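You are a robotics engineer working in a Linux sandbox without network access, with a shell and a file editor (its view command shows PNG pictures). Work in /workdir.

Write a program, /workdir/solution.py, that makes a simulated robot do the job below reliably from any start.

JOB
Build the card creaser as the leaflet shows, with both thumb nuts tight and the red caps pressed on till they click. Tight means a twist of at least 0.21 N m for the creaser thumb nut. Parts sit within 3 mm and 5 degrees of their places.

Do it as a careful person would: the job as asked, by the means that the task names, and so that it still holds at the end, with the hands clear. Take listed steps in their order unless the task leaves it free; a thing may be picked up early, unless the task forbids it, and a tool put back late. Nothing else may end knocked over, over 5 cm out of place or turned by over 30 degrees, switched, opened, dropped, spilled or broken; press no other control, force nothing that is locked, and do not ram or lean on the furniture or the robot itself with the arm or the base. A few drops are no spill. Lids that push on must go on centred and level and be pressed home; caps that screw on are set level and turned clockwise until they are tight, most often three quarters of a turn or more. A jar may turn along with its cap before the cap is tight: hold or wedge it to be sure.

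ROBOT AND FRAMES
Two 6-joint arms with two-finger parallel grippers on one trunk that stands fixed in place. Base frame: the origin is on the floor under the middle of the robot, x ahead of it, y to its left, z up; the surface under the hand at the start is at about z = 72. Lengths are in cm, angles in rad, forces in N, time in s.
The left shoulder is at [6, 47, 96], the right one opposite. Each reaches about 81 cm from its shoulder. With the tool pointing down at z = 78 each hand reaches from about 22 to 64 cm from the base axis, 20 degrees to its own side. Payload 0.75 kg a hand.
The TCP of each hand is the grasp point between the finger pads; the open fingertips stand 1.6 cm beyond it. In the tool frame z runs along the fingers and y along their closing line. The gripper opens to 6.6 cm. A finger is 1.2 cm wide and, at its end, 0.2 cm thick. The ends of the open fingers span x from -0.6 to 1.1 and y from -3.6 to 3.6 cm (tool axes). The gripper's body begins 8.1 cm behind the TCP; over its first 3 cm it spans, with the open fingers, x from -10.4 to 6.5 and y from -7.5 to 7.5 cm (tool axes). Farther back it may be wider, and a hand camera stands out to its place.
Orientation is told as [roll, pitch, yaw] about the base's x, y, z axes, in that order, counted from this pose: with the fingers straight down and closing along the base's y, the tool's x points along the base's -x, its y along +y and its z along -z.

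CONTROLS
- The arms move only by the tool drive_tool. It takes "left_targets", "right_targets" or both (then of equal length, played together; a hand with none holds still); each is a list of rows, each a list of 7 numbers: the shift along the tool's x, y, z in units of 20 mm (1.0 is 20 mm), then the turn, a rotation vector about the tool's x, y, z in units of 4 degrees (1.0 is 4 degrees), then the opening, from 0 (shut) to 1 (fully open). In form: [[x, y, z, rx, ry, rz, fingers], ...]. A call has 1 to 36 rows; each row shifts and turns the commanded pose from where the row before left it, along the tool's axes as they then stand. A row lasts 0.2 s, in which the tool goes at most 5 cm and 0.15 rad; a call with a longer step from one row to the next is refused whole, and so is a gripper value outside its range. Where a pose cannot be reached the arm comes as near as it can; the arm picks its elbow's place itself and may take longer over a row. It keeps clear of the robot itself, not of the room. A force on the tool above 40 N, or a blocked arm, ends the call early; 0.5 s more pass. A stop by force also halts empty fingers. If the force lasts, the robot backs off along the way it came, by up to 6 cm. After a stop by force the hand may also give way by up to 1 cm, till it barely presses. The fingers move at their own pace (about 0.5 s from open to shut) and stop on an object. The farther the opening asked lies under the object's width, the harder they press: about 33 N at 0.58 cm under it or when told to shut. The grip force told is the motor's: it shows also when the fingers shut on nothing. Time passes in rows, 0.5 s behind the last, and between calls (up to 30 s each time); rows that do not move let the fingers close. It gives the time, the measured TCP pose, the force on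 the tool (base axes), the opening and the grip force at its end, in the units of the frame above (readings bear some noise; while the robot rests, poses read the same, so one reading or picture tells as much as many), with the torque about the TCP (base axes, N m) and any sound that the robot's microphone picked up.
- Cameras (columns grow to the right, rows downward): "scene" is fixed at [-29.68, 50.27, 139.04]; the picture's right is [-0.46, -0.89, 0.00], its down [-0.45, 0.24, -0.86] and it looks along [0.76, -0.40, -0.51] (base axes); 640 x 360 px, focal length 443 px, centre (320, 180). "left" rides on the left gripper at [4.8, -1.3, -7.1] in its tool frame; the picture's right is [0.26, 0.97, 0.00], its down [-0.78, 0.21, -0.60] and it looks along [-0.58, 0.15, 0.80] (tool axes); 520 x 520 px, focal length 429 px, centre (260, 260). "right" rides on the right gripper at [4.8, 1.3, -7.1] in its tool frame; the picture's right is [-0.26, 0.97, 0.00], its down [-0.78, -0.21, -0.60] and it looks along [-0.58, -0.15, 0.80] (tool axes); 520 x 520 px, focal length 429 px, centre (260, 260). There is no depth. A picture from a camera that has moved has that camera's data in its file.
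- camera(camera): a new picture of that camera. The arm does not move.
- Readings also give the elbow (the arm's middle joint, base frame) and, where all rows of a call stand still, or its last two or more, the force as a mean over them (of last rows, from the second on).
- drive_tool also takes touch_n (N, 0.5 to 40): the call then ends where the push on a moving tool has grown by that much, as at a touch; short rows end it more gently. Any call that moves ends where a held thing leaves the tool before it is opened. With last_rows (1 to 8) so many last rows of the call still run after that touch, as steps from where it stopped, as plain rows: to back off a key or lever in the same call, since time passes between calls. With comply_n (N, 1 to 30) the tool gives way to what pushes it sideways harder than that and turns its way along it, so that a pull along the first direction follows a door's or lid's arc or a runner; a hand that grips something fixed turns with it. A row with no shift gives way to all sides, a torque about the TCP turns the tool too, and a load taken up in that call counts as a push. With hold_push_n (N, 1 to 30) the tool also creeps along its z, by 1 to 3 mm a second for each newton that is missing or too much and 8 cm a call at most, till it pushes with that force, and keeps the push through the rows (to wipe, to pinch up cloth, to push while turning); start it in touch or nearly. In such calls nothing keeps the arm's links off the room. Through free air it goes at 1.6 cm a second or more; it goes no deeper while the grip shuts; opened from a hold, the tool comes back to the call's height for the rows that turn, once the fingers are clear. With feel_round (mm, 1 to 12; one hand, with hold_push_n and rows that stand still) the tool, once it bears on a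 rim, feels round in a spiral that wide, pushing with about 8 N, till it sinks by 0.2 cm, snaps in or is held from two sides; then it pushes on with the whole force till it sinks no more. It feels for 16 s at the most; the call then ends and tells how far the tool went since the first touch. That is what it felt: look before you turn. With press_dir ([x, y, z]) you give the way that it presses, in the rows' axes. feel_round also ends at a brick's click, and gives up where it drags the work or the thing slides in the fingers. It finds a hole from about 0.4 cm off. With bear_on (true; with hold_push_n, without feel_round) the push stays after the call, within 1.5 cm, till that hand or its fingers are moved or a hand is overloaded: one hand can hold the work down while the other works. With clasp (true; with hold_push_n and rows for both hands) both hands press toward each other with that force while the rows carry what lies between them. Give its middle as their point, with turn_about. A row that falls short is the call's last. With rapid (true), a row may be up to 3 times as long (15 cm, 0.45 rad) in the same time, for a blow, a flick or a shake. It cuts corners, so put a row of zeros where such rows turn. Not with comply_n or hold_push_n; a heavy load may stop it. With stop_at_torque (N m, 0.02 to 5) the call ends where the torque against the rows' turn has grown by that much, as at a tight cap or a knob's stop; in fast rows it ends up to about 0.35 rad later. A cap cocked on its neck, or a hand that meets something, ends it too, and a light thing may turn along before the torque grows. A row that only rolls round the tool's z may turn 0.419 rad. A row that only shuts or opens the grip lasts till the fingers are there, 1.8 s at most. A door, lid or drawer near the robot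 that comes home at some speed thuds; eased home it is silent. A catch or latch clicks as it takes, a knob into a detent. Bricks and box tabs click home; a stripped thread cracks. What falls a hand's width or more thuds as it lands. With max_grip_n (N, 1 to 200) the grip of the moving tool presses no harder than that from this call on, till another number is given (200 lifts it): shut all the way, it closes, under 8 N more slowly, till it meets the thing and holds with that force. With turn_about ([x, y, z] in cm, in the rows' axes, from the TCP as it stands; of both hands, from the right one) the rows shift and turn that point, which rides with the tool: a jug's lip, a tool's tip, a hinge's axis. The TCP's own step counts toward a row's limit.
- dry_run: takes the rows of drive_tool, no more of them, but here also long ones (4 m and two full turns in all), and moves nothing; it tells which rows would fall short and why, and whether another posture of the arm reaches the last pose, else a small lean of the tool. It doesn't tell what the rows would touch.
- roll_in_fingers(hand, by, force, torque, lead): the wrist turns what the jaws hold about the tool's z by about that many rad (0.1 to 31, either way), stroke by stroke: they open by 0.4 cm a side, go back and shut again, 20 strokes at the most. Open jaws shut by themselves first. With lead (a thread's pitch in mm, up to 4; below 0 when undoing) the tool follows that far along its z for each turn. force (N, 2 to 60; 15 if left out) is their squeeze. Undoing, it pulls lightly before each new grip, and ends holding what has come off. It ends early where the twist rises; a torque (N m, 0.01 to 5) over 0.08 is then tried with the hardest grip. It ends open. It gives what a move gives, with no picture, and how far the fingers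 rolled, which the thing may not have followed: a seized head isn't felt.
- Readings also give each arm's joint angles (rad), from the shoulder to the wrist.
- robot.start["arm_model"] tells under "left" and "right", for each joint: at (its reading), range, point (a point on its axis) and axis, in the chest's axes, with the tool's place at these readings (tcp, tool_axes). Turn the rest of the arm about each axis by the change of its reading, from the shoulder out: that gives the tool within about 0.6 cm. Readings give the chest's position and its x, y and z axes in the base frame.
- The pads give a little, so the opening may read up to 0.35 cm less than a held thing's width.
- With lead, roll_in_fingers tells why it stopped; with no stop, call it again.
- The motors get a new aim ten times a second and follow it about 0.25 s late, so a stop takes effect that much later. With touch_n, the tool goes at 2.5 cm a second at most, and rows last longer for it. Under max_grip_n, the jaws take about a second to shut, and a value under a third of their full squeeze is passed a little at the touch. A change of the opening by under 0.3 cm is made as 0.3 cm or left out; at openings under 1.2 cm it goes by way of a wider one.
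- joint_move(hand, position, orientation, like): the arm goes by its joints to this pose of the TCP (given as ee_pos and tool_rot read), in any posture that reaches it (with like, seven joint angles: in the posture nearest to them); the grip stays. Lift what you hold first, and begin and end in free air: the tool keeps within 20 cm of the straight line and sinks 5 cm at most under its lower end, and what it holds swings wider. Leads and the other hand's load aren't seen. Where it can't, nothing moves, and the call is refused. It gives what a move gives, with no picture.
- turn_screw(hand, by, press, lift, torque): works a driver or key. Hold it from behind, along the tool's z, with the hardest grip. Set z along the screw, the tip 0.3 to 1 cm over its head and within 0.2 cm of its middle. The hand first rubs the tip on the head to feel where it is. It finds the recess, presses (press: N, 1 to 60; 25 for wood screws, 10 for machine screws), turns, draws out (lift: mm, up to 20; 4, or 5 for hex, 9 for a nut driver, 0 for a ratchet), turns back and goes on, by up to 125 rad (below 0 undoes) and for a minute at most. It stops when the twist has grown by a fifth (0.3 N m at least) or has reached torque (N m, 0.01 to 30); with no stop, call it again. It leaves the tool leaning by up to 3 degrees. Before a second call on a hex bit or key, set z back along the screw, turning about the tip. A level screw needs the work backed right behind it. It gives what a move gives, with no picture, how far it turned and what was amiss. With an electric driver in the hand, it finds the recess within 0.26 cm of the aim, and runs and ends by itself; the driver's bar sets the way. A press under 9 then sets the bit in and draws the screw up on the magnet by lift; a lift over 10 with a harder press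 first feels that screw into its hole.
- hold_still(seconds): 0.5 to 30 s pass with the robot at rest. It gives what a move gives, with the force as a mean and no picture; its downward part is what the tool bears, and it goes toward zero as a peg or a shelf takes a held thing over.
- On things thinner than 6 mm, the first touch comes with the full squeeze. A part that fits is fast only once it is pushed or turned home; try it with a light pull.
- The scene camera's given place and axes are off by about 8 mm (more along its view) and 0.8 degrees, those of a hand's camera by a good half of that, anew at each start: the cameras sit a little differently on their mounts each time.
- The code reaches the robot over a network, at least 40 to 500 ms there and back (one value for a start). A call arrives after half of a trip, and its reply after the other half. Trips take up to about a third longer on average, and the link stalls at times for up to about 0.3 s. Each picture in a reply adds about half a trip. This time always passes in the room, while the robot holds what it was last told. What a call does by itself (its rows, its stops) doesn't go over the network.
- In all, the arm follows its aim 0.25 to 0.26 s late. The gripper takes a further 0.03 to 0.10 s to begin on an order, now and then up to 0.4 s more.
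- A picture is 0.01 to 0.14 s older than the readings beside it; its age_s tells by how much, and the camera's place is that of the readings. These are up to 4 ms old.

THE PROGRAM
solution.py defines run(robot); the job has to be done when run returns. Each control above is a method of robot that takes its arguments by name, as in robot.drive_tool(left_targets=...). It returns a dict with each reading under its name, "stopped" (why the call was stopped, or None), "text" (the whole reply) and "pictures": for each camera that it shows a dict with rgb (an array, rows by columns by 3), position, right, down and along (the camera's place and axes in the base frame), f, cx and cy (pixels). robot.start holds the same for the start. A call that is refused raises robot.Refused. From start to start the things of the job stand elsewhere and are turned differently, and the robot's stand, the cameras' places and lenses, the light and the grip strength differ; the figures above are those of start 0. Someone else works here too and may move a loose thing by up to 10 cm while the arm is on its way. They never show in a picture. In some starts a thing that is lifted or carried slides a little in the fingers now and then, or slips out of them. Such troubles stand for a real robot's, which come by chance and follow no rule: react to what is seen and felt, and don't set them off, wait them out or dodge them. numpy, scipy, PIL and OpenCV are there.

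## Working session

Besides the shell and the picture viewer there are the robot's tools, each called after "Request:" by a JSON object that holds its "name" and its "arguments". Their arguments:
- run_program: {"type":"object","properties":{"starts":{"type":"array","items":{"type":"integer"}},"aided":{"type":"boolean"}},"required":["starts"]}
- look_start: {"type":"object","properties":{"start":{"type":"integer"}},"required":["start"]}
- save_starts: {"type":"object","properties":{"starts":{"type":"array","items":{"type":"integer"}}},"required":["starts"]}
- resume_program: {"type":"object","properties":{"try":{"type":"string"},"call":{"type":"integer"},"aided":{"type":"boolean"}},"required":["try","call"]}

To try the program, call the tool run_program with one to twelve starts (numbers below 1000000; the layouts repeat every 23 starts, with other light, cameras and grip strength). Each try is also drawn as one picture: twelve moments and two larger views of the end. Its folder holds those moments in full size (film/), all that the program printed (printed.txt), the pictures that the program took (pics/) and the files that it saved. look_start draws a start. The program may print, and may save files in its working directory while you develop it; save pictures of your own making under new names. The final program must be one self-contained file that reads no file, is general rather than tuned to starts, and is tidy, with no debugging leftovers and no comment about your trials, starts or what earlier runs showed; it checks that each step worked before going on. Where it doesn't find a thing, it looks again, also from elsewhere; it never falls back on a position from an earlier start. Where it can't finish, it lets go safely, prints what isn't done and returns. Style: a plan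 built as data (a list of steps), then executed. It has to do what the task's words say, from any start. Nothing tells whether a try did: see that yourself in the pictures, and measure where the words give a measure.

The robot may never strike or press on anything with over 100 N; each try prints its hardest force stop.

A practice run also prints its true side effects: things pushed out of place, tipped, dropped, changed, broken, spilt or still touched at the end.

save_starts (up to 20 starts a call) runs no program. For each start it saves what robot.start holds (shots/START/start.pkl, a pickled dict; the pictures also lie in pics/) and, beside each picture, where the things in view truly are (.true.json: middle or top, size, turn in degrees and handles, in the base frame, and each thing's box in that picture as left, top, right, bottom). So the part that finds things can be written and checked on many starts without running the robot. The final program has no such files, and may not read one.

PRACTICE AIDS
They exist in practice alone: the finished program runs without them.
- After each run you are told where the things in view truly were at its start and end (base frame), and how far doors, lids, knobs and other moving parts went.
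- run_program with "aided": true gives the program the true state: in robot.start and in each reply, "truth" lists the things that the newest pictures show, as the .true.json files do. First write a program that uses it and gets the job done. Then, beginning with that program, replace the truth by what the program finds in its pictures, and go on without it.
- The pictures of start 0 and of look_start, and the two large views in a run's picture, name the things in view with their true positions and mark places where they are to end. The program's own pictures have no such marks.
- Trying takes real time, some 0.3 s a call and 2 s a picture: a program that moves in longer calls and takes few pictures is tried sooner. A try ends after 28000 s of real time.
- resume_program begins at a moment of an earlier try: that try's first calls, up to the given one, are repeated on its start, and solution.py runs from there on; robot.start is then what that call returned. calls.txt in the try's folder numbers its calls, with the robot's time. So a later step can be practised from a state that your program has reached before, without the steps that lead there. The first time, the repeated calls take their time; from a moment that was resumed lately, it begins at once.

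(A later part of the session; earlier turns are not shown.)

```bash
cd /workdir && cat src/d_links.py src/d_room.py src/e_arm.py
```

```text
# ---------------------------------------------------------------- the arm's geometry

TOOL_IN_WRIST = np.array([-Z, Y, X]).T
JOINT_AXES, MOTORS = (2, 1, 1, 0, 1, 0), [0, 1, 3, 4, 5, 6]


def about(axis, by):
    """Rotations about one of the three coordinate axes."""
    i, j = (axis + 1) % 3, (axis + 2) % 3
    out = np.zeros(np.shape(by) + (3, 3))
    out[..., axis, axis], out[..., i, i], out[..., j, j] = 1, np.cos(by), np.cos(by)
    out[..., j, i], out[..., i, j] = np.sin(by), -np.sin(by)
    return out


class Links:
    """One arm's kinematics. Its joints are counted from the arm stretched out level along x, elbow up."""
    LOW = np.array([-2.0, -2.4, 0.45, -1.9, 0.25, -2.95])
    HIGH = np.array([2.0, -0.2, 2.5, 1.9, 2.1, 2.95])

    def __init__(self, model, chest):
        shoulder, elbow, wrist = np.array(model["point"])[[1, 3, 5]]
        self.shoulder = shoulder + chest
        self.lengths = norm(elbow - shoulder), norm(wrist - elbow), norm(model["tcp"] - wrist)
        tool = pose(np.add(model["tcp"], chest), Rotation.from_matrix(np.transpose(model["tool_axes"])).as_matrix())
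        joints = self.joints(tool)
        self.signs = np.sign((self.jacobian(joints)[3:].T * np.array(model["axis"])[MOTORS]).sum(1))
        self.zeros = joints - self.signs * np.array(model["at"])[MOTORS]

    def from_readings(self, angles, position):
        """The joints that the motors' angles tell, refined by the tool's more finely read position."""
        joints = self.zeros + self.signs * np.array(angles)[MOTORS]
        return joints + np.linalg.pinv(self.jacobian(joints)[:3]) @ (position - self.tool(joints)[:3, 3])

    def jacobian(self, joints):
        here, *moved = self.tool(joints + 1e-5 * np.eye(7, 6, -1))
        return np.array([difference(frame, here) for frame in moved]).T / 1e-5

    def tool(self, joints):
        rotation, place = np.eye(3), self.shoulder
        for k, length in enumerate((0, self.lengths[0], self.lengths[1], 0, 0, self.lengths[2])):
            rotation = rotation @ about(JOINT_AXES[k], joints[..., k])
            place = place + length * rotation[..., 0]
        return pose(place, rotation @ TOOL_IN_WRIST)

    def joints(self, tool, least_bend=0.0):
        """The joints for tool poses; a pose beyond reach is drawn in till the elbow has the least bend."""
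        upper, fore, hand = self.lengths
        link = tool[..., :3, :3] @ TOOL_IN_WRIST.T
        x, y, z = np.moveaxis(tool[..., :3, 3] - hand * link[..., 0] - self.shoulder, -1, 0)
        bend = np.arccos(np.clip((x * x + y * y + z * z - upper ** 2 - fore ** 2) / (2 * upper * fore), -1, 1))
        bend = np.maximum(bend, least_bend)
        pitch = -np.arctan2(z, np.hypot(x, y)) - np.arctan2(fore * np.sin(bend), upper + fore * np.cos(bend))
        swing = np.arctan2(y, x)
        m = about(1, -pitch - bend) @ about(2, -swing) @ link
        return np.stack([swing, pitch, bend, np.arctan2(m[..., 1, 0], -m[..., 2, 0]),
                         np.arccos(np.clip(m[..., 0, 0], -1, 1)), np.arctan2(m[..., 0, 1], m[..., 0, 2])], -1)

    def strain(self, joints):
        """How awkward postures are: near 0 when easy, infinite beyond the joints' range."""
        room = np.minimum(joints - self.LOW, self.HIGH - joints)
        cost = (np.maximum(0.3 - room, 0) ** 2).sum(-1) / 0.09 + 0.2 * joints[..., 3] ** 2 + 0.03 * joints[..., 5] ** 2
        return np.where((room > 0).all(-1), cost, np.inf)


# ---------------------------------------------------------------- the gripper and the room it needs

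OPEN_GAP = 6.6
FINGERS_DOWN = np.diag([-1.0, 1.0, -1.0])
FINGER_SECTIONS = ((1.6, 0.337, 0.5, -0.007, 0.164), (-4.0, -0.14, 2.06, 0.56, 2.68), (-5.6, 0, 2.8, 0.7, 3.4),
                   (-7.8, 0, 2.6, 0.7, 3.6))
GRIPPER_BLOCKS = (((-2.6, -7.5, -10.2), (2.6, 7.5, -7.8)), ((-10.4, -2.3, -13.5), (-5.0, 2.3, -9.3)),
                  ((2.6, -2.2, -9.5), (6.4, 2.2, -7.1)), ((-5.0, -2.5, -20.0), (3.0, 2.5, -10.2)))


@dataclass(eq=False)
class Thing:
    shape: Shape
    pose: np.ndarray


def finger_section(gap, side, z, middle, half, inner, outer):
    return [(middle + way * half, side * (gap / 2 + y), z) for way in (-1, 1) for y in (inner, outer)]


def finger_corners(gap, side):
    """The corners of a finger's tapered end in the tool frame: four at its tip, then four further back."""
    return np.array([corner for section in FINGER_SECTIONS[:2] for corner in finger_section(gap, side, *section)])


def face_points(low, high, spacing):
    grid = np.array(list(itertools.product(*(np.linspace(a, b, int((b - a) / spacing) + 2) for a, b in zip(low, high)))))
    return grid[(np.isclose(grid, low) | np.isclose(grid, high)).any(1)]


@functools.cache
def gripper_balls(gap):
    """Balls (x, y, z, radius) that cover the gripper's surface, in the tool frame."""
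    balls, sections = [], np.array(FINGER_SECTIONS[::-1])
    for z, side in itertools.product((1.6, 1.2, 0.7, 0.1, -0.6, -1.4, -2.2, -3.1, -4, -4.8, -5.6, -6.6), (1, -1)):
        corners = np.array(finger_section(gap, side, *(np.interp(z, sections[:, 0], c) for c in sections.T)))
        rim = np.unique(face_points(corners.min(0), corners.max(0), 0.9), axis=0)
        balls.append(np.c_[rim, np.full(len(rim), 0.05 * (1.6 - z))])
    for low, high in GRIPPER_BLOCKS:
        faces = face_points(low, high, 1.3 if high[2] > -8 else 2.2)
        balls.append(np.c_[faces, np.full(len(faces), 0.6 if high[2] > -8 else 1.0)])
    return np.vstack(balls)


def part_balls(kind, in_hand):
    """Points on the outside of a held part, as balls in the tool frame."""
    points = face_points(-kind.shape.half, kind.shape.half, 0.8)
    if kind.shape.turned:
        points[:, :2] *= np.minimum(kind.width / 2 / np.maximum(np.linalg.norm(points[:, :2], axis=1, keepdims=True), 1e-6), 1)
    return np.c_[apply(in_hand, points), np.zeros(len(points))]


def clearance(tools, balls, things, most=3.0):
    """For each tool pose, how far the balls stay from the table and the things; no more than most is told."""
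    points = balls[:, :3] @ np.swapaxes(tools[:, :3, :3], 1, 2) + tools[:, None, :3, 3]
    room = np.minimum(points[..., 2] - TABLE_Z - balls[:, 3], most)
    radii, lowest, highest = np.broadcast_to(balls[:, 3], room.shape), points.min(1), points.max(1)
    for thing in things:
        corners = apply(thing.pose, thing.shape.corners)
        low, high = corners.min(0) - most, corners.max(0) + most
        rows = np.flatnonzero(((highest > low) & (lowest < high)).all(1))
        row, ball = np.nonzero(((points[rows] > low) & (points[rows] < high)).all(-1))
        near = rows[row], ball
        room[near] = np.minimum(room[near], thing.shape.distance(apply(inverse(thing.pose), points[near])) - radii[near])
    return room.min(1)


def facing(heading, tilt):
    """Tool rotations with the fingers tilted from straight down toward a heading, and closing level across it."""
    return about(2, heading) @ about(1, np.negative(tilt)) @ FINGERS_DOWN


def free_path(links, start, goal, balls, things):
    """The lowest smooth arc between two postures that stays clear, or None."""
    ends = links.tool(np.array([start, goal]))
    count = int(np.clip(2 * norm(difference(*ends) * (1, 1, 1, 8, 8, 8)), 20, 90))
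    t, end_room = np.linspace(0, 1, count)[:, None], clearance(ends, balls, things)
    blend = np.hstack([(1 - t) ** 3, 3 * t * (1 - t) ** 2, 3 * t * t * (1 - t), t ** 3])
    detours = [[0 * Z] + [by * way for by in (5, 11, 18, 27) for way in (Z, -end[:3, 2])] for end in ends]
    detours = sorted(itertools.product(*detours), key=lambda lifts: norm(lifts[0]) + norm(lifts[1]))
    for margin, lifts in itertools.product((2.6, 1.2, 0.5), detours):
        vias = links.joints(shifted(ends, np.array(lifts)), least_bend=links.LOW[2])
        path = blend @ np.array([start, *np.clip(vias, links.LOW, links.HIGH), goal])
        tools = links.tool(path)
        way = np.r_[0, np.cumsum(np.linalg.norm(np.diff(tools[:, :3, 3], axis=0), axis=1))]
        near_ends = np.minimum(end_room[0] + 0.07 * margin * way, end_room[1] + 0.07 * margin * (way[-1] - way)) - 0.3
        if (clearance(tools, balls, things) > np.minimum(near_ends, margin)).all():
            return path
    return None


# ---------------------------------------------------------------- driving an arm

ROW_SHIFT, ROW_TURN, CALL_ROWS = 2.0, np.radians(4), 36


def picture_pose(picture):
    axes = np.array([picture["right"], picture["down"], picture["along"]]).T
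    return pose(picture["position"], Rotation.from_matrix(axes).as_matrix())


def between(start, end, count):
    """Evenly spaced poses on the straight way from start to end."""
    change, shares = difference(end, start), np.linspace(0, 1, count)[:, None]
    return pose(start[:3, 3] + shares * change[:3], turn(shares * change[3:]) @ start[:3, :3])


def steps_of(poses):
    """Shift and turn from each pose to the next, in the axes of the former."""
    steps = inverse(poses[:-1]) @ poses[1:]
    return steps[:, :3, 3], rotvec(steps[:, :3, :3])


class Arm:
    """One arm, worked in true joints: the motors' readings plus an offset that calibration finds.

    A soft joint stays behind its command by its sag, and by its play against the way it last moved;
    at rest it slowly creeps out of that play. Commands lead the wanted joints by as much.
    """
    CREEP_SECONDS = 40
    FINE_JOINTS = [1, 3, 4, 5]
    STIFFNESS = np.array([250, 250, 250, 75, 75, 30])

    def __init__(self, robot, hand):
        self.robot, self.hand = robot, hand
        self.links = Links(robot.start["arm_model"][hand], robot.start["chest position"])
        self.offset, self.sag, self.lead = np.zeros((3, 6))
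        self.reply, self.opening, self.touching = robot.start, OPEN_GAP, False
        self.held, self.in_hand = None, None
        self.wait(1.5)
        self.command = self.read
        self.given_mount = inverse(self.tool) @ picture_pose(robot.camera(camera=hand)["pictures"][hand])
        self.mount = self.given_mount

    def note(self, reply):
        self.lead = self.lead * np.exp((self.reply["clock"] - reply["clock"]) / self.CREEP_SECONDS)
        self.reply = reply
        self.read = self.links.from_readings(reply[self.hand + "_joint angles"], reply[self.hand + "_ee_pos"])
        self.gap = reply[self.hand + "_finger_gap"]
        self.force = np.array(reply[self.hand + "_contact_force"])
        if self.held is not None:
            self.held.pose = self.tool @ self.in_hand

    @property
    def joints(self):
        return self.read + self.offset

    @property
    def tool(self):
        return self.links.tool(self.joints)

    @property
    def play(self):
        reach = norm((self.tool[:3, 3] - self.links.shoulder)[:2])
        return np.array([3.0, 0.23 * reach, 6.0, 2.2, 2.6, 2.5]) * 1e-3

    @property
    def balls(self):
        """Balls round the gripper and what it holds."""
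        balls = gripper_balls(round(max(self.gap, self.opening), 1))
        return balls if self.held is None else np.vstack([balls, part_balls(self.held.kind, self.in_hand)])

    def wait(self, seconds):
        self.note(self.robot.hold_still(seconds=seconds))

    def send(self, commands, **options):
        """Plays one row for each commanded posture."""
        shifts, turns = steps_of(self.links.tool(np.vstack([self.command, commands])))
        rows = np.c_[shifts / ROW_SHIFT, turns / ROW_TURN, np.full(len(shifts), np.clip(self.opening / OPEN_GAP, 0, 1))]
        self.note(self.robot.drive_tool(**{self.hand + "_targets": rows.tolist()}, **options))
        cut_short = bool(self.reply["stopped"]) or any("out of reach" in key for key in self.reply)
        self.command, self.lead = (self.read, np.zeros(6)) if cut_short else (commands[-1], self.lead)
        if self.held is not None and self.gap < 0.15:
            lost, self.held = self.held, None
            lost.score = 0
            raise Setback(f"the {lost.kind.name} isn't in the fingers")
        if cut_short and not options:
            raise Setback(f"the {self.hand} arm was stopped on its way")

    def follow(self, path, speed, **options):
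        """Moves through postures, the first being the present one, easing in and out at up to speed cm a row."""
        if not self.touching:
            self.sag = self.command - (path[0] - self.offset) - self.lead * self.play
        leads = np.array(list(itertools.accumulate(
            np.diff(path, axis=0), lambda lead, step: np.clip(lead + step / 1e-3, -1, 1), initial=self.lead)))
        commands = np.vstack([self.command, path - self.offset + self.sag + leads * self.play])
        shifts, turns = steps_of(self.links.tool(commands))
        way = np.r_[0, np.cumsum(np.maximum(np.linalg.norm(shifts, axis=1), 27 * np.linalg.norm(turns, axis=1)) + 1e-9)]
        count = int(1.6 * way[-1] / speed) + 2
        calls = -(-count // (CALL_ROWS - 1))
        ease = (1 - np.cos(np.linspace(0, np.pi, -(-count // calls) + 1))) / 2
        for call in range(calls):
            marks = (call + np.r_[ease[1:], 1]) / calls * way[-1]
            self.send(np.stack([np.interp(marks, way, column) for column in commands.T], 1), **options)
            if self.reply["stopped"]:
                return
        self.lead = leads[-1]

    def glide(self, goal, speed=0.8):
        """Moves the tool straight to a pose. A turn too small to be made reliably is left out."""
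        start = self.tool
        if norm(difference(goal, start)[3:]) < 0.009:
            start = pose(start[:3, 3], goal[:3, :3])
        self.follow(self.links.joints(between(start, goal, 25)), speed)

    def nudge(self, goal, speed=0.3):
        """A short move to a pose's place and heading by the shoulder's lift and the wrist, which is steadier than by all joints."""
        change, wanted = np.zeros(6), [0, 1, 2, 5]
        change[self.FINE_JOINTS] = np.linalg.solve(self.links.jacobian(self.joints)[np.ix_(wanted, self.FINE_JOINTS)],
                                                   difference(goal, self.tool)[wanted])
        self.follow(np.linspace(self.joints, self.joints + change, 8), speed)

    def settle(self, goal, sideways, upward, heading=0.03, tries=4):
        """Brings the tool to a pose, to within so much."""
        for _ in range(tries):
            miss = difference(goal, self.tool)
            if norm(miss[:2]) > 0.4 or abs(miss[2]) > 1 or norm(miss[3:5]) > 0.025:
                self.glide(goal, 0.5)
            elif norm(miss[:2]) > sideways or abs(miss[2]) > upward or abs(miss[5]) > heading:
                self.nudge(goal)

    def press(self, newtons):
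        """Leans straight down by so much more, each joint giving way under its own share of the load."""
        command = self.command - self.links.jacobian(self.joints)[2] * newtons / 100 / self.STIFFNESS
        self.send(np.vstack([np.linspace(self.command, command, int(abs(newtons) / 1.5) + 3)[1:], command]))

    def set_fingers(self, opening):
        self.opening = opening
        self.send(np.tile(self.command, (2, 1)))

    def look(self):
        self.wait(0.5)
        return View(self.robot.camera(camera=self.hand)["pictures"][self.hand], self)
```

```bash
cd /workdir && cat src/f_view.py src/g_calibrate.py src/h_find.py
```

```text
# ---------------------------------------------------------------- pictures

class View:
    """A hand camera's picture, with the posture it was taken in."""

    def __init__(self, picture, arm):
        self.image = cv2.GaussianBlur(picture["rgb"].astype(np.float32), (0, 0), 0.6)
        self.focal, self.centre = picture["f"], np.array([picture["cx"], picture["cy"]]) - 0.5
        self.arm, self.gap, self.likenesses = arm, arm.gap, {}
        self.read = arm.links.joints(picture_pose(picture) @ inverse(arm.given_mount))
        self.refresh()

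    def refresh(self):
        """Places the camera by the arm's present calibration and masks the fingers."""
        self.tool = self.arm.links.tool(self.read + self.arm.offset)
        self.camera = self.tool @ self.arm.mount
        covered = np.zeros(self.image.shape[:2], np.uint8)
        for side in (1, -1):
            corners = self.project(finger_corners(self.gap, side), self.arm.mount)
            cv2.fillConvexPoly(covered, cv2.convexHull(corners.astype(np.int32)), 1)
        self.clear = cv2.dilate(covered, np.ones((9, 9))) == 0

    @property
    def eye(self):
        return self.camera[:3, 3]

    def project(self, points, camera=None):
        camera = self.camera if camera is None else camera
        seen = (points - camera[:3, 3]) @ camera[:3, :3]
        return seen[..., :2] / np.maximum(seen[..., 2:], 0.5) * self.focal + self.centre

    def ray(self, pixels):
        flat = (np.asarray(pixels, float) - self.centre) / self.focal
        return unit(np.concatenate([flat, np.ones_like(flat[..., :1])], -1) @ self.camera[:3, :3].T)

    def on_plane(self, pixels, z):
        rays = self.ray(pixels)
        return self.eye + rays * (z - self.eye[2]) / np.minimum(rays[..., 2:], -0.05)

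    def inside(self, pixels, border=3):
        return ((pixels > border) & (pixels < np.array(self.clear.shape[::-1]) - 1 - border)).all(-1)

    def pick(self, array, pixels):
        columns, rows = np.moveaxis(np.clip(pixels + 0.5, 0, np.array(self.clear.shape[::-1]) - 1).astype(int), -1, 0)
        return array[rows, columns]

    def shows(self, points):
        pixels = self.project(points)
        return self.inside(pixels) & self.pick(self.clear, pixels) & ((points - self.eye) @ self.camera[:3, 2] > 1)

    def sees(self, points, others):
        """Which of the points show in the picture and aren't hidden by other things."""
        seen = self.shows(points)
        for other in others:
            back = inverse(other.pose)
            own, eye = apply(back, points), apply(back, self.eye)
            if len(own) and other.shape.may_hide(own, eye):
                seen &= ~other.shape.hides(own, eye, skin=-0.03)
        return seen

    def likeness(self, kind):
        """For each pixel, how like the kind's colour it is, from 0 to 1."""
        if kind not in self.likenesses:
            colours = np.log(self.image / self.arm.grey + 0.05)
            tones = colours @ np.array([[1 / 3, 1, 0], [1 / 3, -1, 1], [1 / 3, 0, -1]], np.float32)
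            apart = np.min([(((tones - middle) / spread) ** 2).sum(-1) for middle, spread in np.float32(kind.tones)], 0)
            self.likenesses[kind] = np.exp(-0.5 * apart).astype(np.float16)
        return self.likenesses[kind]

    def find_edges(self, points, tangents, reach, camera=None, slip=0):
        """Searches across projected edge points for the picture's edges, about reach pixels far.

        Gives the pixels, the ways searched, how far along these an edge lies, and its strength from 0 to 1.
        """
        pixels = self.project(points, camera)
        along = unit(self.project(points + 0.01 * tangents, camera) - pixels)
        pixels, across = pixels + slip, along[:, ::-1] * (1, -1)
        ticks = np.arange(-int(2 * reach + 3), int(2 * reach + 3) + 1)
        line = (pixels[:, None] + ticks[:, None] * across[:, None]).astype(np.float32)
        colours = sum(cv2.remap(self.image, line + (side * along[:, None]).astype(np.float32), None, cv2.INTER_LINEAR,
                                borderMode=cv2.BORDER_REPLICATE) for side in (-1.5, 0, 1.5)) / 3
        slope = np.linalg.norm(colours[:, 2:] - colours[:, :-2], axis=2)
        before, here, after, ticks = slope[:, :-2], slope[:, 1:-1], slope[:, 2:], ticks[2:-2]
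        faint = 4 + 0.22 * colours.mean((1, 2))[:, None]
        strength = np.where((here >= before) & (here > after) & (here > faint / 3), here / (here + faint), 0)
        best = np.arange(len(points)), (strength * np.exp(-0.5 * (ticks / reach) ** 2)).argmax(1)
        fine = 0.5 * (before - after)[best] / np.minimum((before - 2 * here + after)[best], -1e-6)
        return pixels, across, ticks[best[1]] + np.clip(fine, -1, 1), strength[best]

    def leverage(self, points, across):
        """How far points move across their edges, in pixels, for each cm they shift."""
        seen = (points - self.eye) @ self.camera[:3, :3]
        inward = -(across * seen[:, :2]).sum(1) / seen[:, 2]
        return (np.c_[across, inward] * self.focal / seen[:, 2:]) @ self.camera[:3, :3].T


@dataclass
class Fit:
    """A pose fitted to pictures: the share of all edge points, and of those round holes, found there; and their number."""
    pose: np.ndarray
    support: float = 0.0
    hole: float = 0.0
    count: int = 0


def visible_edges(shape, place, view, others, spacing):
    eye = apply(inverse(place), view.eye)
    points, tangents, holes = shape.edges(eye, spacing * norm(eye) / view.focal)
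    points, tangents = apply(place, points), tangents @ place[:3, :3].T
    seen = view.sees(points, others)
    return points[seen], tangents[seen], holes[seen]


def fit_edges(shape, start, views, reaches, leeway, others=(), spacing=4, slack=0.01, axes=np.eye(3)):
    """Moves a shape from a starting pose till its edges lie on those of the pictures.

    leeway tells how far it may be expected to shift along and turn about the axes, and slack by how many
    pixels each picture may be off as a whole; others are things that may hide the shape.
    """
    place, slips = start, np.zeros((len(views), 2))
    turned = block_diag(axes, axes, np.eye(slips.size))
    stiffness = turned / np.square(np.r_[leeway, np.repeat(np.broadcast_to(slack, len(views)), 2)]) @ turned.T
    for reach in reaches:
        rows = []
        for view, slip, own in zip(views, slips, np.eye(len(views))):
            points, tangents, holes = visible_edges(shape, place, view, others, spacing)
            if len(points):
                _, across, offsets, strength = view.find_edges(points, tangents, reach, slip=slip)
                lever = view.leverage(points, across)
                rows.append(np.c_[lever, np.cross(points - place[:3, 3], lever), np.kron(own, across),
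                                  offsets, strength, holes])
        if not rows:
            return Fit(start)
        rows = np.vstack(rows)
        jacobian, (offsets, strength, holes), change = rows[:, :-3], rows[:, -3:].T, np.zeros(len(stiffness))
        gone = np.r_[difference(place, start), slips.ravel()]
        for _ in range(3):
            misses = offsets - jacobian @ change
            weights = strength / (1 + (misses / reach) ** 2) ** 2 / max(reach, 1) ** 2
            change += np.linalg.solve(jacobian.T @ (jacobian * weights[:, None]) + stiffness,
                                      jacobian.T @ (weights * misses) - stiffness @ (gone + change))
        place, slips = nudged(place, change), slips + change[6:].reshape(-1, 2)
    found = np.minimum(strength / 0.4, 1) * np.exp(-0.5 * ((offsets - jacobian @ change) / 0.8) ** 2)
    return Fit(place, float(found.mean()), float((found @ holes + 1.8) / (holes.sum() + 3)), len(found))


# ---------------------------------------------------------------- finding the base and calibrating on it

MAP_STEP = 0.5
BASE_MIDDLE = np.array([-1.62, 0, 0])


def base_guesses(view, yaws):
    """Poses at which a plate of the base's size is bluer than what lies on each side of it, the likeliest first."""
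    ticks, guesses = np.arange(-30, 31) * MAP_STEP, []
    around = np.stack(np.broadcast_arrays(ticks[:, None], ticks, 0), -1)
    for z in PLATE_Z + np.array([0, -2.5, 2.5]):
        ground = np.stack(np.broadcast_arrays(np.arange(10, 85, MAP_STEP)[:, None], np.arange(-60, 60, MAP_STEP), z), -1)
        colours = np.log(view.pick(view.image, view.project(ground)) + 8)
        blueness, shown = colours[..., 2] - colours[..., 0], view.shows(ground)
        if shown.sum() < 500:
            continue
        low, high = np.percentile(blueness[shown], (10, 90))
        blueness = (np.clip((blueness - low) / (high - low) * 3 - 1.5, -1, 1) * shown).astype(np.float32)
        for yaw in yaws:
            own = (around @ turn(yaw * Z))[..., :2]
            beyond = np.abs(own) - (5.56, 9.48)
            sides = [(way * own[..., k] > 0) & (np.abs(beyond[..., k] - 1.7) < 1.2) & (beyond[..., 1 - k] < 0)
                     for k in (0, 1) for way in (1, -1)]
            plate, *sides = [cv2.filter2D(blueness, -1, area / area.sum(), borderType=cv2.BORDER_CONSTANT)
                             for area in [beyond.max(-1) < 0, *sides]]
            match = 2 * plate - np.mean(sides, 0) - np.max(sides, 0)
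            best = np.unravel_index(match.argmax(), match.shape)
            guesses.append((match[best], pose(ground[best] - turn(yaw * Z) @ BASE_MIDDLE, turn(yaw * Z))))
    return [place for _, place in sorted(guesses, key=lambda guess: -guess[0])]


def sight_base(view, guesses):
    """The base's pose as one picture and a still uncertain camera pose make it out, or None."""
    fits = []
    for lean, guess in itertools.product((0 * X, X, -X, Y, -Y), guesses):
        fit = fit_edges(BASE, nudged(guess, np.r_[0, 0, 0, 0.07 * lean]), [view], (14, 12, 10, 8, 6, 4, 3, 2, 1.5, 1),
                        (3, 3, 3, 0.1, 0.1, 0.1), spacing=7)
        fits += [fit] * (fit.count > 100 and fit.support > 0.7)
        if fits and fits[-1].support > 0.88:
            break
    return max(fits, key=lambda fit: fit.support).pose if fits else None


def finger_edges(view):
    """Points and tangents, in the tool frame, of the fingers' outline in a picture."""
    found = []
    for side in (1, -1):
        corners = finger_corners(view.gap, side)
        hull = cv2.convexHull(view.project(corners, view.arm.mount).astype(np.float32), returnPoints=False).ravel()
        found += [segment(corners[i], corners[j], 0.2) for i, j in zip(hull, np.roll(hull, 1)) if min(i, j) < 4]
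    points, tangents = np.vstack([edge[0] for edge in found]), np.vstack([edge[1] for edge in found])
    seen = view.inside(view.project(points, view.arm.mount))
    return points[seen], tangents[seen]


def calibrate(arms, sightings, base, finger_reaches=()):
    """Finds the joints' offsets, the cameras' mounts and the base's pose that explain all sightings of the base.

    A sighting is a view with the base's pose in its camera's frame. With finger_reaches the outline of the
    fingers in these views ties each mount to its tool. Gives the base's pose and each sighting's miss in pixels.
    """
    marks = np.array([(x, y, 0) for x in (-7, 4) for y in (-9, 9)] + [(0, y, POST_TOP) for y in (POST_Y, -POST_Y)])
    usual = np.r_[20, 20, 1, np.tile([0.02, 0.02, 0.02, 0.07, 0.07, 0.07, 0.4, 0.4, 0.4, 0.007, 0.007, 0.007], 2)]
    level = pose((*base[:2, 3], PLATE_Z), turn(np.arctan2(base[1, 0], base[0, 0]) * Z))

    def unpack(x):
        own = dict(zip(arms, x[3:].reshape(2, 12)))
        return (nudged(level, np.r_[x[:2], 0, 0, 0, x[2]]),
                {arm: (own[arm][:6], nudged(arm.given_mount, own[arm][6:])) for arm in arms})

    def residuals(x, outlines):
        place, settings = unpack(x)
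        misses = []
        for view, seen in sightings:
            offset, mount = settings[view.arm]
            misses.append((view.project(apply(place, marks), view.arm.links.tool(view.read + offset) @ mount)
                           - view.project(apply(seen, marks), pose())).ravel())
        for view, points, across, targets in outlines:
            misses.append(((view.project(points, settings[view.arm][1]) - targets) * across).sum(1))
        return np.concatenate([x / usual, *misses])

    x = np.r_[0, 0, 0, np.ravel([np.r_[arm.offset, difference(arm.mount, arm.given_mount)] for arm in arms])]
    for reach in (None, *finger_reaches):
        outlines, weights = [], [np.ones(len(x) + 2 * len(marks) * len(sightings))]
        for view, _ in sightings if reach else ():
            points, tangents = finger_edges(view)
            pixels, across, offsets, strength = view.find_edges(points, tangents, reach, view.arm.mount)
            outlines.append((view, points, across, pixels + offsets[:, None] * across))
            weights.append(0.1 * strength)
        weights = np.concatenate(weights)
        scales = np.r_[np.full(len(x), 1e3), np.full(2 * len(marks) * len(sightings), 6 if reach else 300)]
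        x = solve_robustly(lambda x: residuals(x, outlines), x, weights,
                           np.r_[scales, np.full(len(weights) - len(scales), reach or 1)], 2 if reach else 4)
        for arm, setting in unpack(x)[1].items():
            arm.offset, arm.mount = setting
    misses = residuals(x, [])[len(x):].reshape(len(sightings), -1)
    return unpack(x)[0], np.sqrt((misses ** 2).mean(1))


# ---------------------------------------------------------------- finding parts

SURE, LIKELY = 0.72, 0.45


@dataclass(eq=False)
class Part:
    kind: Kind
    pose: np.ndarray
    score: float = 1.0

    @property
    def shape(self):
        return self.kind.shape

    @property
    def centre(self):
        return self.pose[:3, 3]

    @property
    def axis(self):
        return self.pose[:3, 2]


def rests(kind):
    """The ways in which a part may lie about: the heights at which its outline shows, and its rotations."""
    half, yaws = kind.shape.half, about(2, np.radians(np.arange(0, 180, 6)))
    if kind is GUIDE:
        return [(BOARD_Z + np.array([3.5, 6, 8.2]), yaws)]
    if kind is BRIDGE:
        return [([BOARD_Z + 2 * half[2]], yaws)]
    levels = np.array([0.2, 2 * half[2]] if kind is SLEEVE else [1.5 * half[2]])
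    return [(BOARD_Z + levels, np.eye(3)[None]), ([TABLE_Z + 1.5 * half[0]], yaws[::2] @ about(1, np.pi / 2))]


def colour_map(kind, views, ground):
    """How like the kind's colour each point looks, with near and steep views counting most."""
    votes, weights = 0, 1e-5
    for view in views:
        sight = view.eye - ground
        weight = view.shows(ground) * sight[..., 2] ** 2 / (sight ** 2).sum(-1) ** 2
        votes, weights = votes + weight * view.pick(view.likeness(kind), view.project(ground)), weights + weight
    return (votes / weights).astype(np.float32)


def colour_seeds(kind, views, low, high, count):
    """Poses between two corners at which the views agree on a patch of the part's colour and outline."""
    seeds, step = [], 0.4
    xs, ys = (np.arange(low[k] - 4, high[k] + 4, step) for k in (0, 1))
    grid = np.stack(np.broadcast_arrays(xs[:, None], ys, 0), -1)
    for levels, rotations in rests(kind):
        likeness, matches = np.mean([colour_map(kind, views, grid + z * Z) for z in levels], 0), []
        for rotation in rotations:
            size = int(norm(kind.shape.half) / step) + 4
            patch = np.zeros((2 * size + 1,) * 2, np.uint8)
            corners = (kind.shape.corners @ rotation.T)[:, 1::-1] / step * 0.9 + size
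            cv2.fillConvexPoly(patch, cv2.convexHull(np.round(corners).astype(np.int32)), 1)
            rim = cv2.dilate(patch, np.ones((7, 7))) - cv2.dilate(patch, np.ones((3, 3)))
            matches.append(cv2.filter2D(likeness, -1, patch / patch.sum() - rim / rim.sum(), borderType=cv2.BORDER_CONSTANT))
        match, best = np.max(matches, 0), np.argmax(matches, 0)
        peaks = (match >= cv2.dilate(match, np.ones((7, 7)))) & (match > 0.08)
        peaks &= ((grid[..., :2] > low) & (grid[..., :2] < high)).all(-1)
        for cell in sorted(zip(*np.nonzero(peaks)), key=lambda cell: -match[cell])[:count]:
            seeds.append(pose(grid[cell] + np.mean(levels) * Z, rotations[best[cell]]))
    return seeds


def best_views(views, point, count):
    """The nearest and steepest views of a point, from sides as different as can be."""
    views, chosen = [view for view in views if view.shows(point)], []
    while views and len(chosen) < count:
        def worth(view):
            sight = view.eye - point
            apart = min([angle(sight, other.eye - point) for other in chosen] + [0.6])
            return (0.2 + apart) * (0.3 + unit(sight)[2]) / norm(sight) * view.shows(point + circle(0, 1.5, 1)[0]).mean()
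        chosen.append(max(views, key=worth))
        views.remove(chosen[-1])
    return chosen


def stand_on(ground, shape, rotation, point):
    """The pose in which a shape, let down over a point, first meets the table or one of the ground's blocks."""
    corners = shape.corners @ rotation.T
    corners = np.vstack([corners, *((corners + np.roll(corners[::-1], k, 0)) / 2 for k in range(2))]) + (*point[:2], 0)
    return pose((*point[:2], (floor_under(ground, corners) - corners[:, 2]).max()), rotation)


def floor_under(ground, points):
    heights = np.full(points.shape[:-1], TABLE_Z)
    for thing in ground:
        own = apply(inverse(thing.pose), points)
        for low, high in thing.shape.blocks:
            over = ((own[..., :2] > low[:2]) & (own[..., :2] < high[:2])).all(-1)
            heights = np.where(over, np.maximum(heights, thing.pose[2, 3] + high[2]), heights)
    return heights


def ways_to_lie(kind, seed, ground):
    """Starting poses for a fit: as the seed has it, leaning from a step in the ground, and each of these upside down."""
    centre, half = seed[:3, 3], kind.shape.half
    around = circle(np.zeros(3), half.max(), half.max() / 3)[0]
    downhill = -(floor_under(ground, centre + around) - TABLE_Z) @ around
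    starts = [stand_on(ground, kind.shape, seed[:3, :3], centre)]
    if norm(downhill) > 0.1 and kind is not SLEEVE:
        upright = seed[:3, :3] if kind is BRIDGE else np.eye(3)
        for lean in {BRIDGE: (0.15, 0.35), WHEEL: (0.45,)}.get(kind, (0.6, 1.0)):
            tilted = turn(np.cross(Z, unit(downhill)) * lean) @ upright
            starts.append(pose((*centre[:2], BOARD_Z + 0.3), tilted))
    return starts if kind.reversible else starts + [start @ pose(rotation=about(0, np.pi)) for start in starts]


def colour_match(kind, place, views, others):
    """How much of what the views show at the part's top has its colour."""
    if not kind.tones:
        return 1.0
    points, likeness = apply(place, 0.8 * kind.shape.corners), []
    points = points[points[:, 2] > points[:, 2].max() - 0.3 * np.ptp(points[:, 2])]
    for view in views:
        likeness += list(view.pick(view.likeness(kind), view.project(points[view.sees(points, others)])))
    return float(np.mean(likeness)) if likeness else 0.0


def fit_part(kind, starts, views, others, slack=2):
    """The part that fits the views best from one of the starting poses; its score is about 1 when all agrees."""
    parts = []
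    for start in starts:
        fit = fit_edges(kind.shape, start, views, (12, 9, 6, 4, 3, 2, 1.5, 1), (1, 1, 0.3, 0.3, 0.3, 0.3), others, slack=slack)
        edges = fit.support + 0.25 * (fit.hole - 0.6)
        parts.append(Part(kind, fit.pose, edges * min(1, colour_match(kind, fit.pose, views, others) / 0.4)))
    return max(parts, key=lambda part: part.score)


def find_parts(kind, views, low, high, ground, others, count):
    """Up to count parts of a kind between two corners, apart from the things already known; the surest first."""
    def apart(place, things):
        return all(thing.shape.distance(apply(inverse(thing.pose), place[:3, 3])) > 0.2 for thing in things)

    solid, parts, doubtful = [thing for thing in others if thing.shape is not BOARD], [], []
    trials = [ways_to_lie(kind, seed, ground) for seed in colour_seeds(kind, views, low, high, count + 10)]
    for shifts in ([0 * X], 0.7 * np.array([X, -X, Y, -Y])):
        for starts in trials:
            if len(parts) < count and apart(starts[0], parts):
                part = fit_part(kind, [shifted(start, shift) for start in starts for shift in shifts],
                                best_views(views, starts[0][:3, 3], 3), others + parts)
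                lowest, highest = (stand_on(under, kind.shape, part.pose[:3, :3], part.centre)[2, 3] for under in ([], ground))
                astray = max(lowest - part.centre[2], part.centre[2] - highest, 0.6) - 0.6
                part.score *= np.exp(-0.5 * (astray / 0.3) ** 2) * apart(part.pose, solid + parts)
                (parts if part.score > SURE else doubtful).append(part)
    for part in sorted(doubtful, key=lambda part: -part.score):
        parts += [part] * (len(parts) < count and part.score > LIKELY and apart(part.pose, parts))
    return sorted(parts, key=lambda part: -part.score)


def find_rack(views, low, high, others):
    """The pose of the rack that holds the axles and the guide, found by the guide's colour; or None."""
    fits = []
    for seed in colour_seeds(GUIDE, views, low, high, 3):
        guide = pose((*seed[:2, 3], RACK_TOP + GUIDE_IN_RACK[2]), seed[:3, :3])
        guide = fit_part(GUIDE, [spun(guide, by) for by in (0, 0.5, -0.5)], best_views(views, guide[:3, 3], 3), others).pose
        for by in (0, np.pi):
            rotation = about(2, np.arctan2(guide[1, 0], guide[0, 0]) + by)
            start = pose((*(guide[:3, 3] - rotation @ GUIDE_IN_RACK)[:2], RACK_TOP), rotation)
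            fits.append(fit_edges(FULL_RACK, start, best_views(views, start[:3, 3], 4), (14, 12, 9, 6, 4, 3, 2, 1.5, 1),
                                  (1, 1, 0.2, 0.01, 0.01, 0.2), others, 6, slack=2))
    best = max(fits, key=lambda fit: fit.support, default=Fit(None))
    return best.pose if best.support > 0.5 else None
```

```bash
cd /workdir && cat src/i_plan.py src/m_bench.py
```

```text
# ---------------------------------------------------------------- planning grips

FINGER_TIP = np.array([0.337, 0, 1.6])
TILTS = np.radians(np.arange(-140, 141, 10))
DEPTHS = (1.0, 0.7, 0.5, 0.35, 0.2, 0.1)
HOVER, OVER_SEAT = 4.5, 3.0
FLIP = pose(rotation=about(0, np.pi))


@dataclass
class Seat:
    """A place that a part is brought to from above.

    entry: how much higher than at the end it is when it meets its hole, axle or post
    fall: from how high it may be let go
    tip: how far it leans then
    work_left: the cost of the further moves that it needs from there
    """
    pose: np.ndarray
    entry: float = 0.0
    fall: float = 0.0
    tip: float = 0.0
    work_left: float = 0.0


def open_gap(kind, play=1.8):
    return round(min(kind.width + play, OPEN_GAP), 1)


def backed(tools, by):
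    """Tool poses drawn back along their fingers."""
    return shifted(tools, -np.asarray(by)[..., None] * tools[..., :3, 2])


@functools.cache
def grips(kind):
    """Tool poses in a part's frame, with the fingertips just at a hold, and what speaks against each."""
    poses = np.array([pose((x, 0, z), facing(0, tilt)) @ pose(-FINGER_TIP) for x, z in kind.holds for tilt in TILTS])
    costs = np.add.outer(0.3 * np.arange(len(kind.holds)), 0.3 * (TILTS < -0.1)).ravel()
    balls = gripper_balls(open_gap(kind))
    body = balls[balls[:, 2] < -7]
    room = np.array([(kind.shape.distance(apply(backed(grip, -1), body[:, :3])) - body[:, 3]).min() for grip in poses])
    return poses[room > 0.3], costs[room > 0.3]


def posture_cost(links, *stations):
    """How awkward it is for an arm to pass through these poses; the first is the one that it works at."""
    lean, roll = np.arccos(np.clip(-stations[0][..., 2, 2], -1, 1)), np.abs(stations[0][..., 2, 1])
    strain = np.max([links.strain(links.joints(tools)) for tools in stations], 0)
    return np.where((lean < 1.15) & (roll < 0.65), strain + lean ** 2 + 3 * roll ** 2, np.inf)


def room_cost(room):
    return np.where(room > 0.12, 3 * np.maximum(0.8 - room, 0) ** 2, np.inf)


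@dataclass
class Pick:
    """A way to take a part: the tool's pose, the opening to come with, and which of the kind's grips results.

    frame is the part's pose, spun or flipped to suit that grip.
    """
    cost: float
    tool: np.ndarray
    frame: np.ndarray
    gap: float
    grip: int


def picks_at(links, kind, place, things, play, skew):
    """The best pick for each grip, with so much play between the open fingers and the hand turned by skew."""
    poses, costs = grips(kind)
    holds = (poses @ pose(FINGER_TIP))[:, :3, 3]
    poses = pose(holds, turn(skew)) @ pose(-holds) @ poses
    frames = np.concatenate([spun(place @ side, kind.spins) for side in (pose(), FLIP)[:1 + kind.reversible]])
    tools = frames @ poses[:, None]
    cost = posture_cost(links, backed(tools, -0.5), shifted(tools, 4 * Z)) + costs[:, None]
    gap = open_gap(kind, play + 3 * norm(skew))
    balls, left = gripper_balls(gap), np.isfinite(cost)
    for depth in DEPTHS:
        pads = [(backed(poses, -depth) @ pose(FINGER_TIP + (0, side * (kind.width / 2 - 0.25), -0.1)))[:, :3, 3] for side in (1, -1)]
        fits = left & (np.max([kind.shape.distance(pad) for pad in pads], 0) < -0.04)[:, None]
        fits[fits] = clearance(backed(tools[fits], -depth), balls[balls[:, 2] > 0], things, 1) > 0.12
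        tools[fits], left = backed(tools[fits], -depth), left & ~fits
        cost[fits] += 3 * max(0.5 - depth, 0) ** 2
    cost[left] = np.inf
    for back in (0, HOVER / 2, HOVER):
        left = np.isfinite(cost)
        cost[left] += room_cost(clearance(backed(tools[left], back), balls[balls[:, 2] <= (2 if back else 0)], things, 1))
    extra = 0.5 * (1.8 - play) + 4 * norm(skew)
    return [Pick(cost[grip, k] + extra, tools[grip, k], frames[k], gap, grip) for grip, k in enumerate(cost.argmin(1))
            if np.isfinite(cost[grip, k])]


def pick_options(links, kind, place, things, thorough=True):
    """The ways to take a part from a place; narrow openings and skewed grips come in only where no easy way is."""
    skews = [way * by * X for way in (1, -1) for by in (0.2, 0.4)]
    if kind is BRIDGE:
        skews = [(roll, 0, way * by) for way in (1, -1) for by in (0.2, 0.4, 0.6) for roll in (0, 0.12, -0.12)]
    picks = []
    for tier in [[(1.8, 0 * X)], [(0.9, 0 * X)], [(0.9, skew) for skew in skews]][:3 if thorough else 1]:
        if min([pick.cost for pick in picks], default=np.inf) > 1.8:
            picks += [pick for play, skew in tier for pick in picks_at(links, kind, place, things, play, np.array(skew))]
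    return picks


def seat_options(links, kind, seat, poses, things):
    """For each grip, the cost of the best way to bring a part to a seat, that tool pose, and how far over it to let go."""
    tipped = about(1, seat.tip)
    tipped = pose((np.abs(tipped[2]) @ kind.shape.half - kind.height / 2) * Z, tipped)
    tools = spun(seat.pose, kind.spins) @ tipped @ poses[:, None]
    cost = posture_cost(links, tools, shifted(tools, (seat.entry + OVER_SEAT) * Z))
    balls, drop = gripper_balls(open_gap(kind, 0.8)), np.zeros(cost.shape)
    heights = np.r_[np.linspace(seat.entry + 2, 1, int(seat.entry) + 2), 0.5, 0]
    going = np.isfinite(cost)
    for height, above in zip(heights, np.r_[np.inf, heights]):
        room = np.full(cost.shape, np.inf)
        room[going] = clearance(shifted(tools[going], height * Z), balls, things, 1)
        stopped = room < 0.12
        drop[stopped], going = above, going & ~stopped
        cost[going] += room_cost(room[going]) / len(heights) * 3
    cost = np.where(drop <= seat.fall, cost + 0.5 * drop + abs(seat.tip), np.inf)
    best = np.arange(len(poses)), cost.argmin(1)
    return cost[best], tools[best], drop[best]


def widest_stroke(links, hub, gap, things):
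    """The cost and the tool poses of the best clockwise sweep of the fingertips round an upright axis through the hub."""
    strokes, headings = [(np.inf, None)], np.radians(np.arange(360, -360, -5))
    for lean in np.radians([0, 12, 20, 28, 36, 44]):
        tools = pose(hub, facing(headings, lean)) @ pose((-0.15, 0, -FINGER_TIP[2]))
        good = np.isfinite(links.strain(links.joints(tools))) & np.isfinite(links.strain(links.joints(backed(tools, 3))))
        good &= np.abs(links.joints(tools)[:, 5]) < 2.6
        good[good] = clearance(tools[good], gripper_balls(gap), things, 1) > 0.1
        for run in np.split(np.arange(len(good)), np.flatnonzero(~good)):
            if len(run) > 8 and run[0] > 0 and run[-1] < len(good) - 1:
                strokes.append((3 * lean + 20 / len(run), tools[run[1:]]))
    return min(strokes, key=lambda stroke: stroke[0])


def resting_places(kind, board, arms, things):
    """Roomy places on the board that suit one arm or both, for each way in which a part can be put down."""
    yaws = about(2, np.radians(np.arange(0, 360, 45)))
    upright, lying = np.eye(3)[None], yaws @ about(1, np.pi / 2)
    rotations = {WHEEL: upright, RING: upright, SLEEVE: [*upright, *lying[:4]], BRIDGE: yaws[:4], AXLE: lying,
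                 GUIDE: yaws[:4] @ about(0, np.pi / 2)}.get(kind, [*upright, *lying])
    (low, high), = BOARD.blocks
    grid = apply(board.pose, np.array(list(itertools.product(np.arange(low[0], high[0]), np.arange(low[1], high[1]), high[2:]))))
    reaches = np.array([np.linalg.norm((grid - arm.links.shoulder)[:, :2], axis=1) for arm in arms])
    strains = np.maximum(np.abs(np.vstack([reaches, reaches.max(0)]) - 44) - 6, 0) / 6
    seats = []
    for rotation in rotations:
        points = part_balls(kind, pose(rotation=rotation))[:, :3]
        lift, points = -points[:, 2].min() * Z, grid[:, None] + points[::len(points) // 40 + 1] * (1, 1, 0) + 0.7 * Z
        room = np.min([thing.shape.distance(apply(inverse(thing.pose), points)) for thing in things if thing is not board], 0).min(1)
        room = np.where(BOARD.distance(apply(inverse(board.pose), points)).max(1) < 0.71, room, 0)
        inset = np.minimum(*np.abs(apply(inverse(board.pose), grid)[:, :2] - np.array([low, high])[:, None, :2])).min(1)
        cost = np.where(room > 1.2, 0.1 * np.maximum(6.5 - room, 0) ** 2 + 0.1 * np.maximum(6 - inset, 0) ** 2, np.inf) + strains ** 2
        tips = {0, kind.rights_itself, -kind.rights_itself} if rotation[2, 2] > 0.9 else {0}
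        seats += [Seat(pose(grid[k] + lift, rotation), fall=0.5, tip=tip)
                  for k in set(cost.argmin(1)) if np.isfinite(cost[0, k]) for tip in tips]
    return seats


# ---------------------------------------------------------------- looking about

AIM_PIXEL = np.array([0.0, -0.13, 1.0])
CALIBRATION_LOOKS = ((0, -25, 36), (0, 15, 24), (60, 25, 26), (110, -10, 30), (20, 35, 24), (-60, 25, 26),
                     (-110, -10, 26), (-20, -30, 22))
BACKDROP = Shape(blocks=[((30.5, -90, -3), (60, 11, 26)), ((26.5, 11, -3), (60, 48, 26)), ((21.8, 11, 11), (27, 35, 19.5)),
                         ((12, 48, -3), (60, 90, 26))])
WORK_AREA = np.array([(-17, -47), (23, 47)])
PLATFORM = Shape(blocks=[((-30, -90, 0), (19.2, 90, 81.7))])
ANYTHING = Shape(blocks=[((10, -90, 0), (100, 90, 86))])


class Bench:
    """The two arms, and what they know of the things before them."""

    def __init__(self, robot):
        self.arms = {hand: Arm(robot, hand) for hand in HANDS}
        self.fixed, self.parts, self.board, self.creaser = [Thing(ANYTHING, pose())], [], None, None
        self.base, self.sightings, self.parked = None, [], set()

    def things(self, *but):
        return [thing for thing in self.fixed + self.parts if thing not in but]

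    @property
    def ground(self):
        return [self.board, Thing(BASE, self.creaser.pose)]

    def nearest_arm(self, point):
        return min(self.arms.values(), key=lambda arm: norm(point - arm.links.shoulder))

    def travel(self, arm, goal, speed=3.0):
        """Takes an arm to a posture through free air, with the other one out of its way."""
        for other in self.arms.values():
            if other is not arm:
                self.park(other)
        self.parked.discard(arm)
        self.swing(arm, goal, speed)

    def swing(self, arm, goal, speed):
        path = free_path(arm.links, arm.joints, goal, arm.balls, self.things(arm.held))
        if path is None:
            raise Setback(f"the {arm.hand} arm found no free way")
        arm.follow(path, speed)

    def park(self, arm):
        if arm not in self.parked:
            side = np.sign(arm.links.shoulder[1])
            self.swing(arm, arm.links.joints(pose(arm.links.shoulder + (23, -3 * side, 8), facing(-0.2 * side, 0))), 3.5)
            self.parked.add(arm)

    def viewpoint(self, arm, target, swing, tilt, distance):
        """The posture, as near as can be to the wanted one, whose camera has the target in the picture's clear part.

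        swing is the heading counted from the way that the arm reaches.
        """
        swings, tilts, distances = (a.ravel() for a in np.meshgrid(
            swing + np.radians(np.arange(-90, 91, 15)), np.radians(np.arange(-40, 41, 10)), distance * np.array([1, 1.2, 1.45])))
        reach = target - arm.links.shoulder
        rotations = facing(np.arctan2(reach[1], reach[0]) + swings, tilts)
        aim = arm.mount[:3, 3] + distances[:, None] * (arm.mount[:3, :3] @ unit(AIM_PIXEL))
        tools = pose(target - (rotations @ aim[..., None])[..., 0], rotations)
        joints = arm.links.joints(tools)
        cost = 0.3 * arm.links.strain(joints) + (swings - swing) ** 2 + 3 * (tilts - tilt) ** 2 + 3 * np.log(distances / distance)
        for k in np.argsort(cost)[:np.isfinite(cost).sum()]:
            if clearance(tools[k:k + 1], arm.balls, self.things(arm.held))[0] > 2.5:
                return joints[k]
        raise Setback(f"the {arm.hand} arm can't get a look at {np.round(target)}")

    def look_at(self, arm, target, swing, tilt, distance):
        self.travel(arm, self.viewpoint(arm, np.asarray(target, float), np.radians(swing), np.radians(tilt), distance))
        return arm.look()

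    def sight(self, view):
        """Adds a picture to the calibration if it shows the base."""
        if self.base is None:
            guesses = base_guesses(view, np.radians(np.arange(0, 360, 10)))[:6]
        else:
            yaw = np.arctan2(self.base[1, 0], self.base[0, 0])
            guesses = [self.base, *base_guesses(view, yaw + np.array([-0.1, 0, 0.1]))[:2]]
        seen = sight_base(view, guesses)
        if seen is not None:
            self.sightings.append((view, inverse(view.camera) @ seen))
            self.recalibrate(seen if self.base is None else self.base)

    def recalibrate(self, base, finger_reaches=()):
        self.base, misses = calibrate(list(self.arms.values()), self.sightings, base, finger_reaches)
        if misses.max() > 3 and len(misses) > 4:
            del self.sightings[misses.argmax()]
            self.recalibrate(self.base, finger_reaches)

    def survey(self):
        """Finds the base, calibrates each arm on it and takes pictures of all of the board."""
        views = []
        for hand in ("right", "left"):
            arm = self.arms[hand]
            side = np.sign(arm.links.shoulder[1])
            for x, y in itertools.product((43, 55, 32), (0, 18, -12, 35)):
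                if self.base is None:
                    self.sight(self.look_at(arm, (x, side * y, PLATE_Z), 0, -20, 42))
            if self.base is None:
                continue
            for look in CALIBRATION_LOOKS:
                views.append(self.look_at(arm, apply(self.base, BASE_MIDDLE + 2 * Z), *look))
                self.sight(views[-1])
            for x, y, swing in ((-7, 14, 0), (12, 12, 0), (12, 34, 0), (-7, 36, 0)):
                views.append(self.look_at(arm, apply(self.base, np.array([x, side * y, -1.6])), swing, -20, 36))
        self.recalibrate(self.base, (10, 7, 5, 3, 2, 1.5))
        plate = apply(self.base, face_points((-6, -8, 0), (2, 8, 0), 1))
        for view in views:
            view.refresh()
        for arm in self.arms.values():
            arm.grey = np.median(np.vstack([view.pick(view.image, view.project(plate))[view.shows(plate)]
                                            for view in views if view.arm is arm]), 0)
        return views

    def take_stock(self, views):
        low, high = self.base[:2, 3] + WORK_AREA
        self.board, self.creaser = Thing(BOARD, self.base), Thing(BASE, self.base)
        self.fixed = [self.board, self.creaser]
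        rack = find_rack(views, low, high, self.fixed)
        self.fixed += [Thing(RACK, rack), Thing(BACKDROP, self.base), Thing(PLATFORM, pose())]
        self.parts = [Part(AXLE, rack @ pose(place)) for place in AXLES_IN_RACK] + [Part(GUIDE, rack @ pose(GUIDE_IN_RACK))]
        for kind in LOOSE_KINDS:
            self.parts += find_parts(kind, views, low, high, self.ground, self.things(), kind.count)
```

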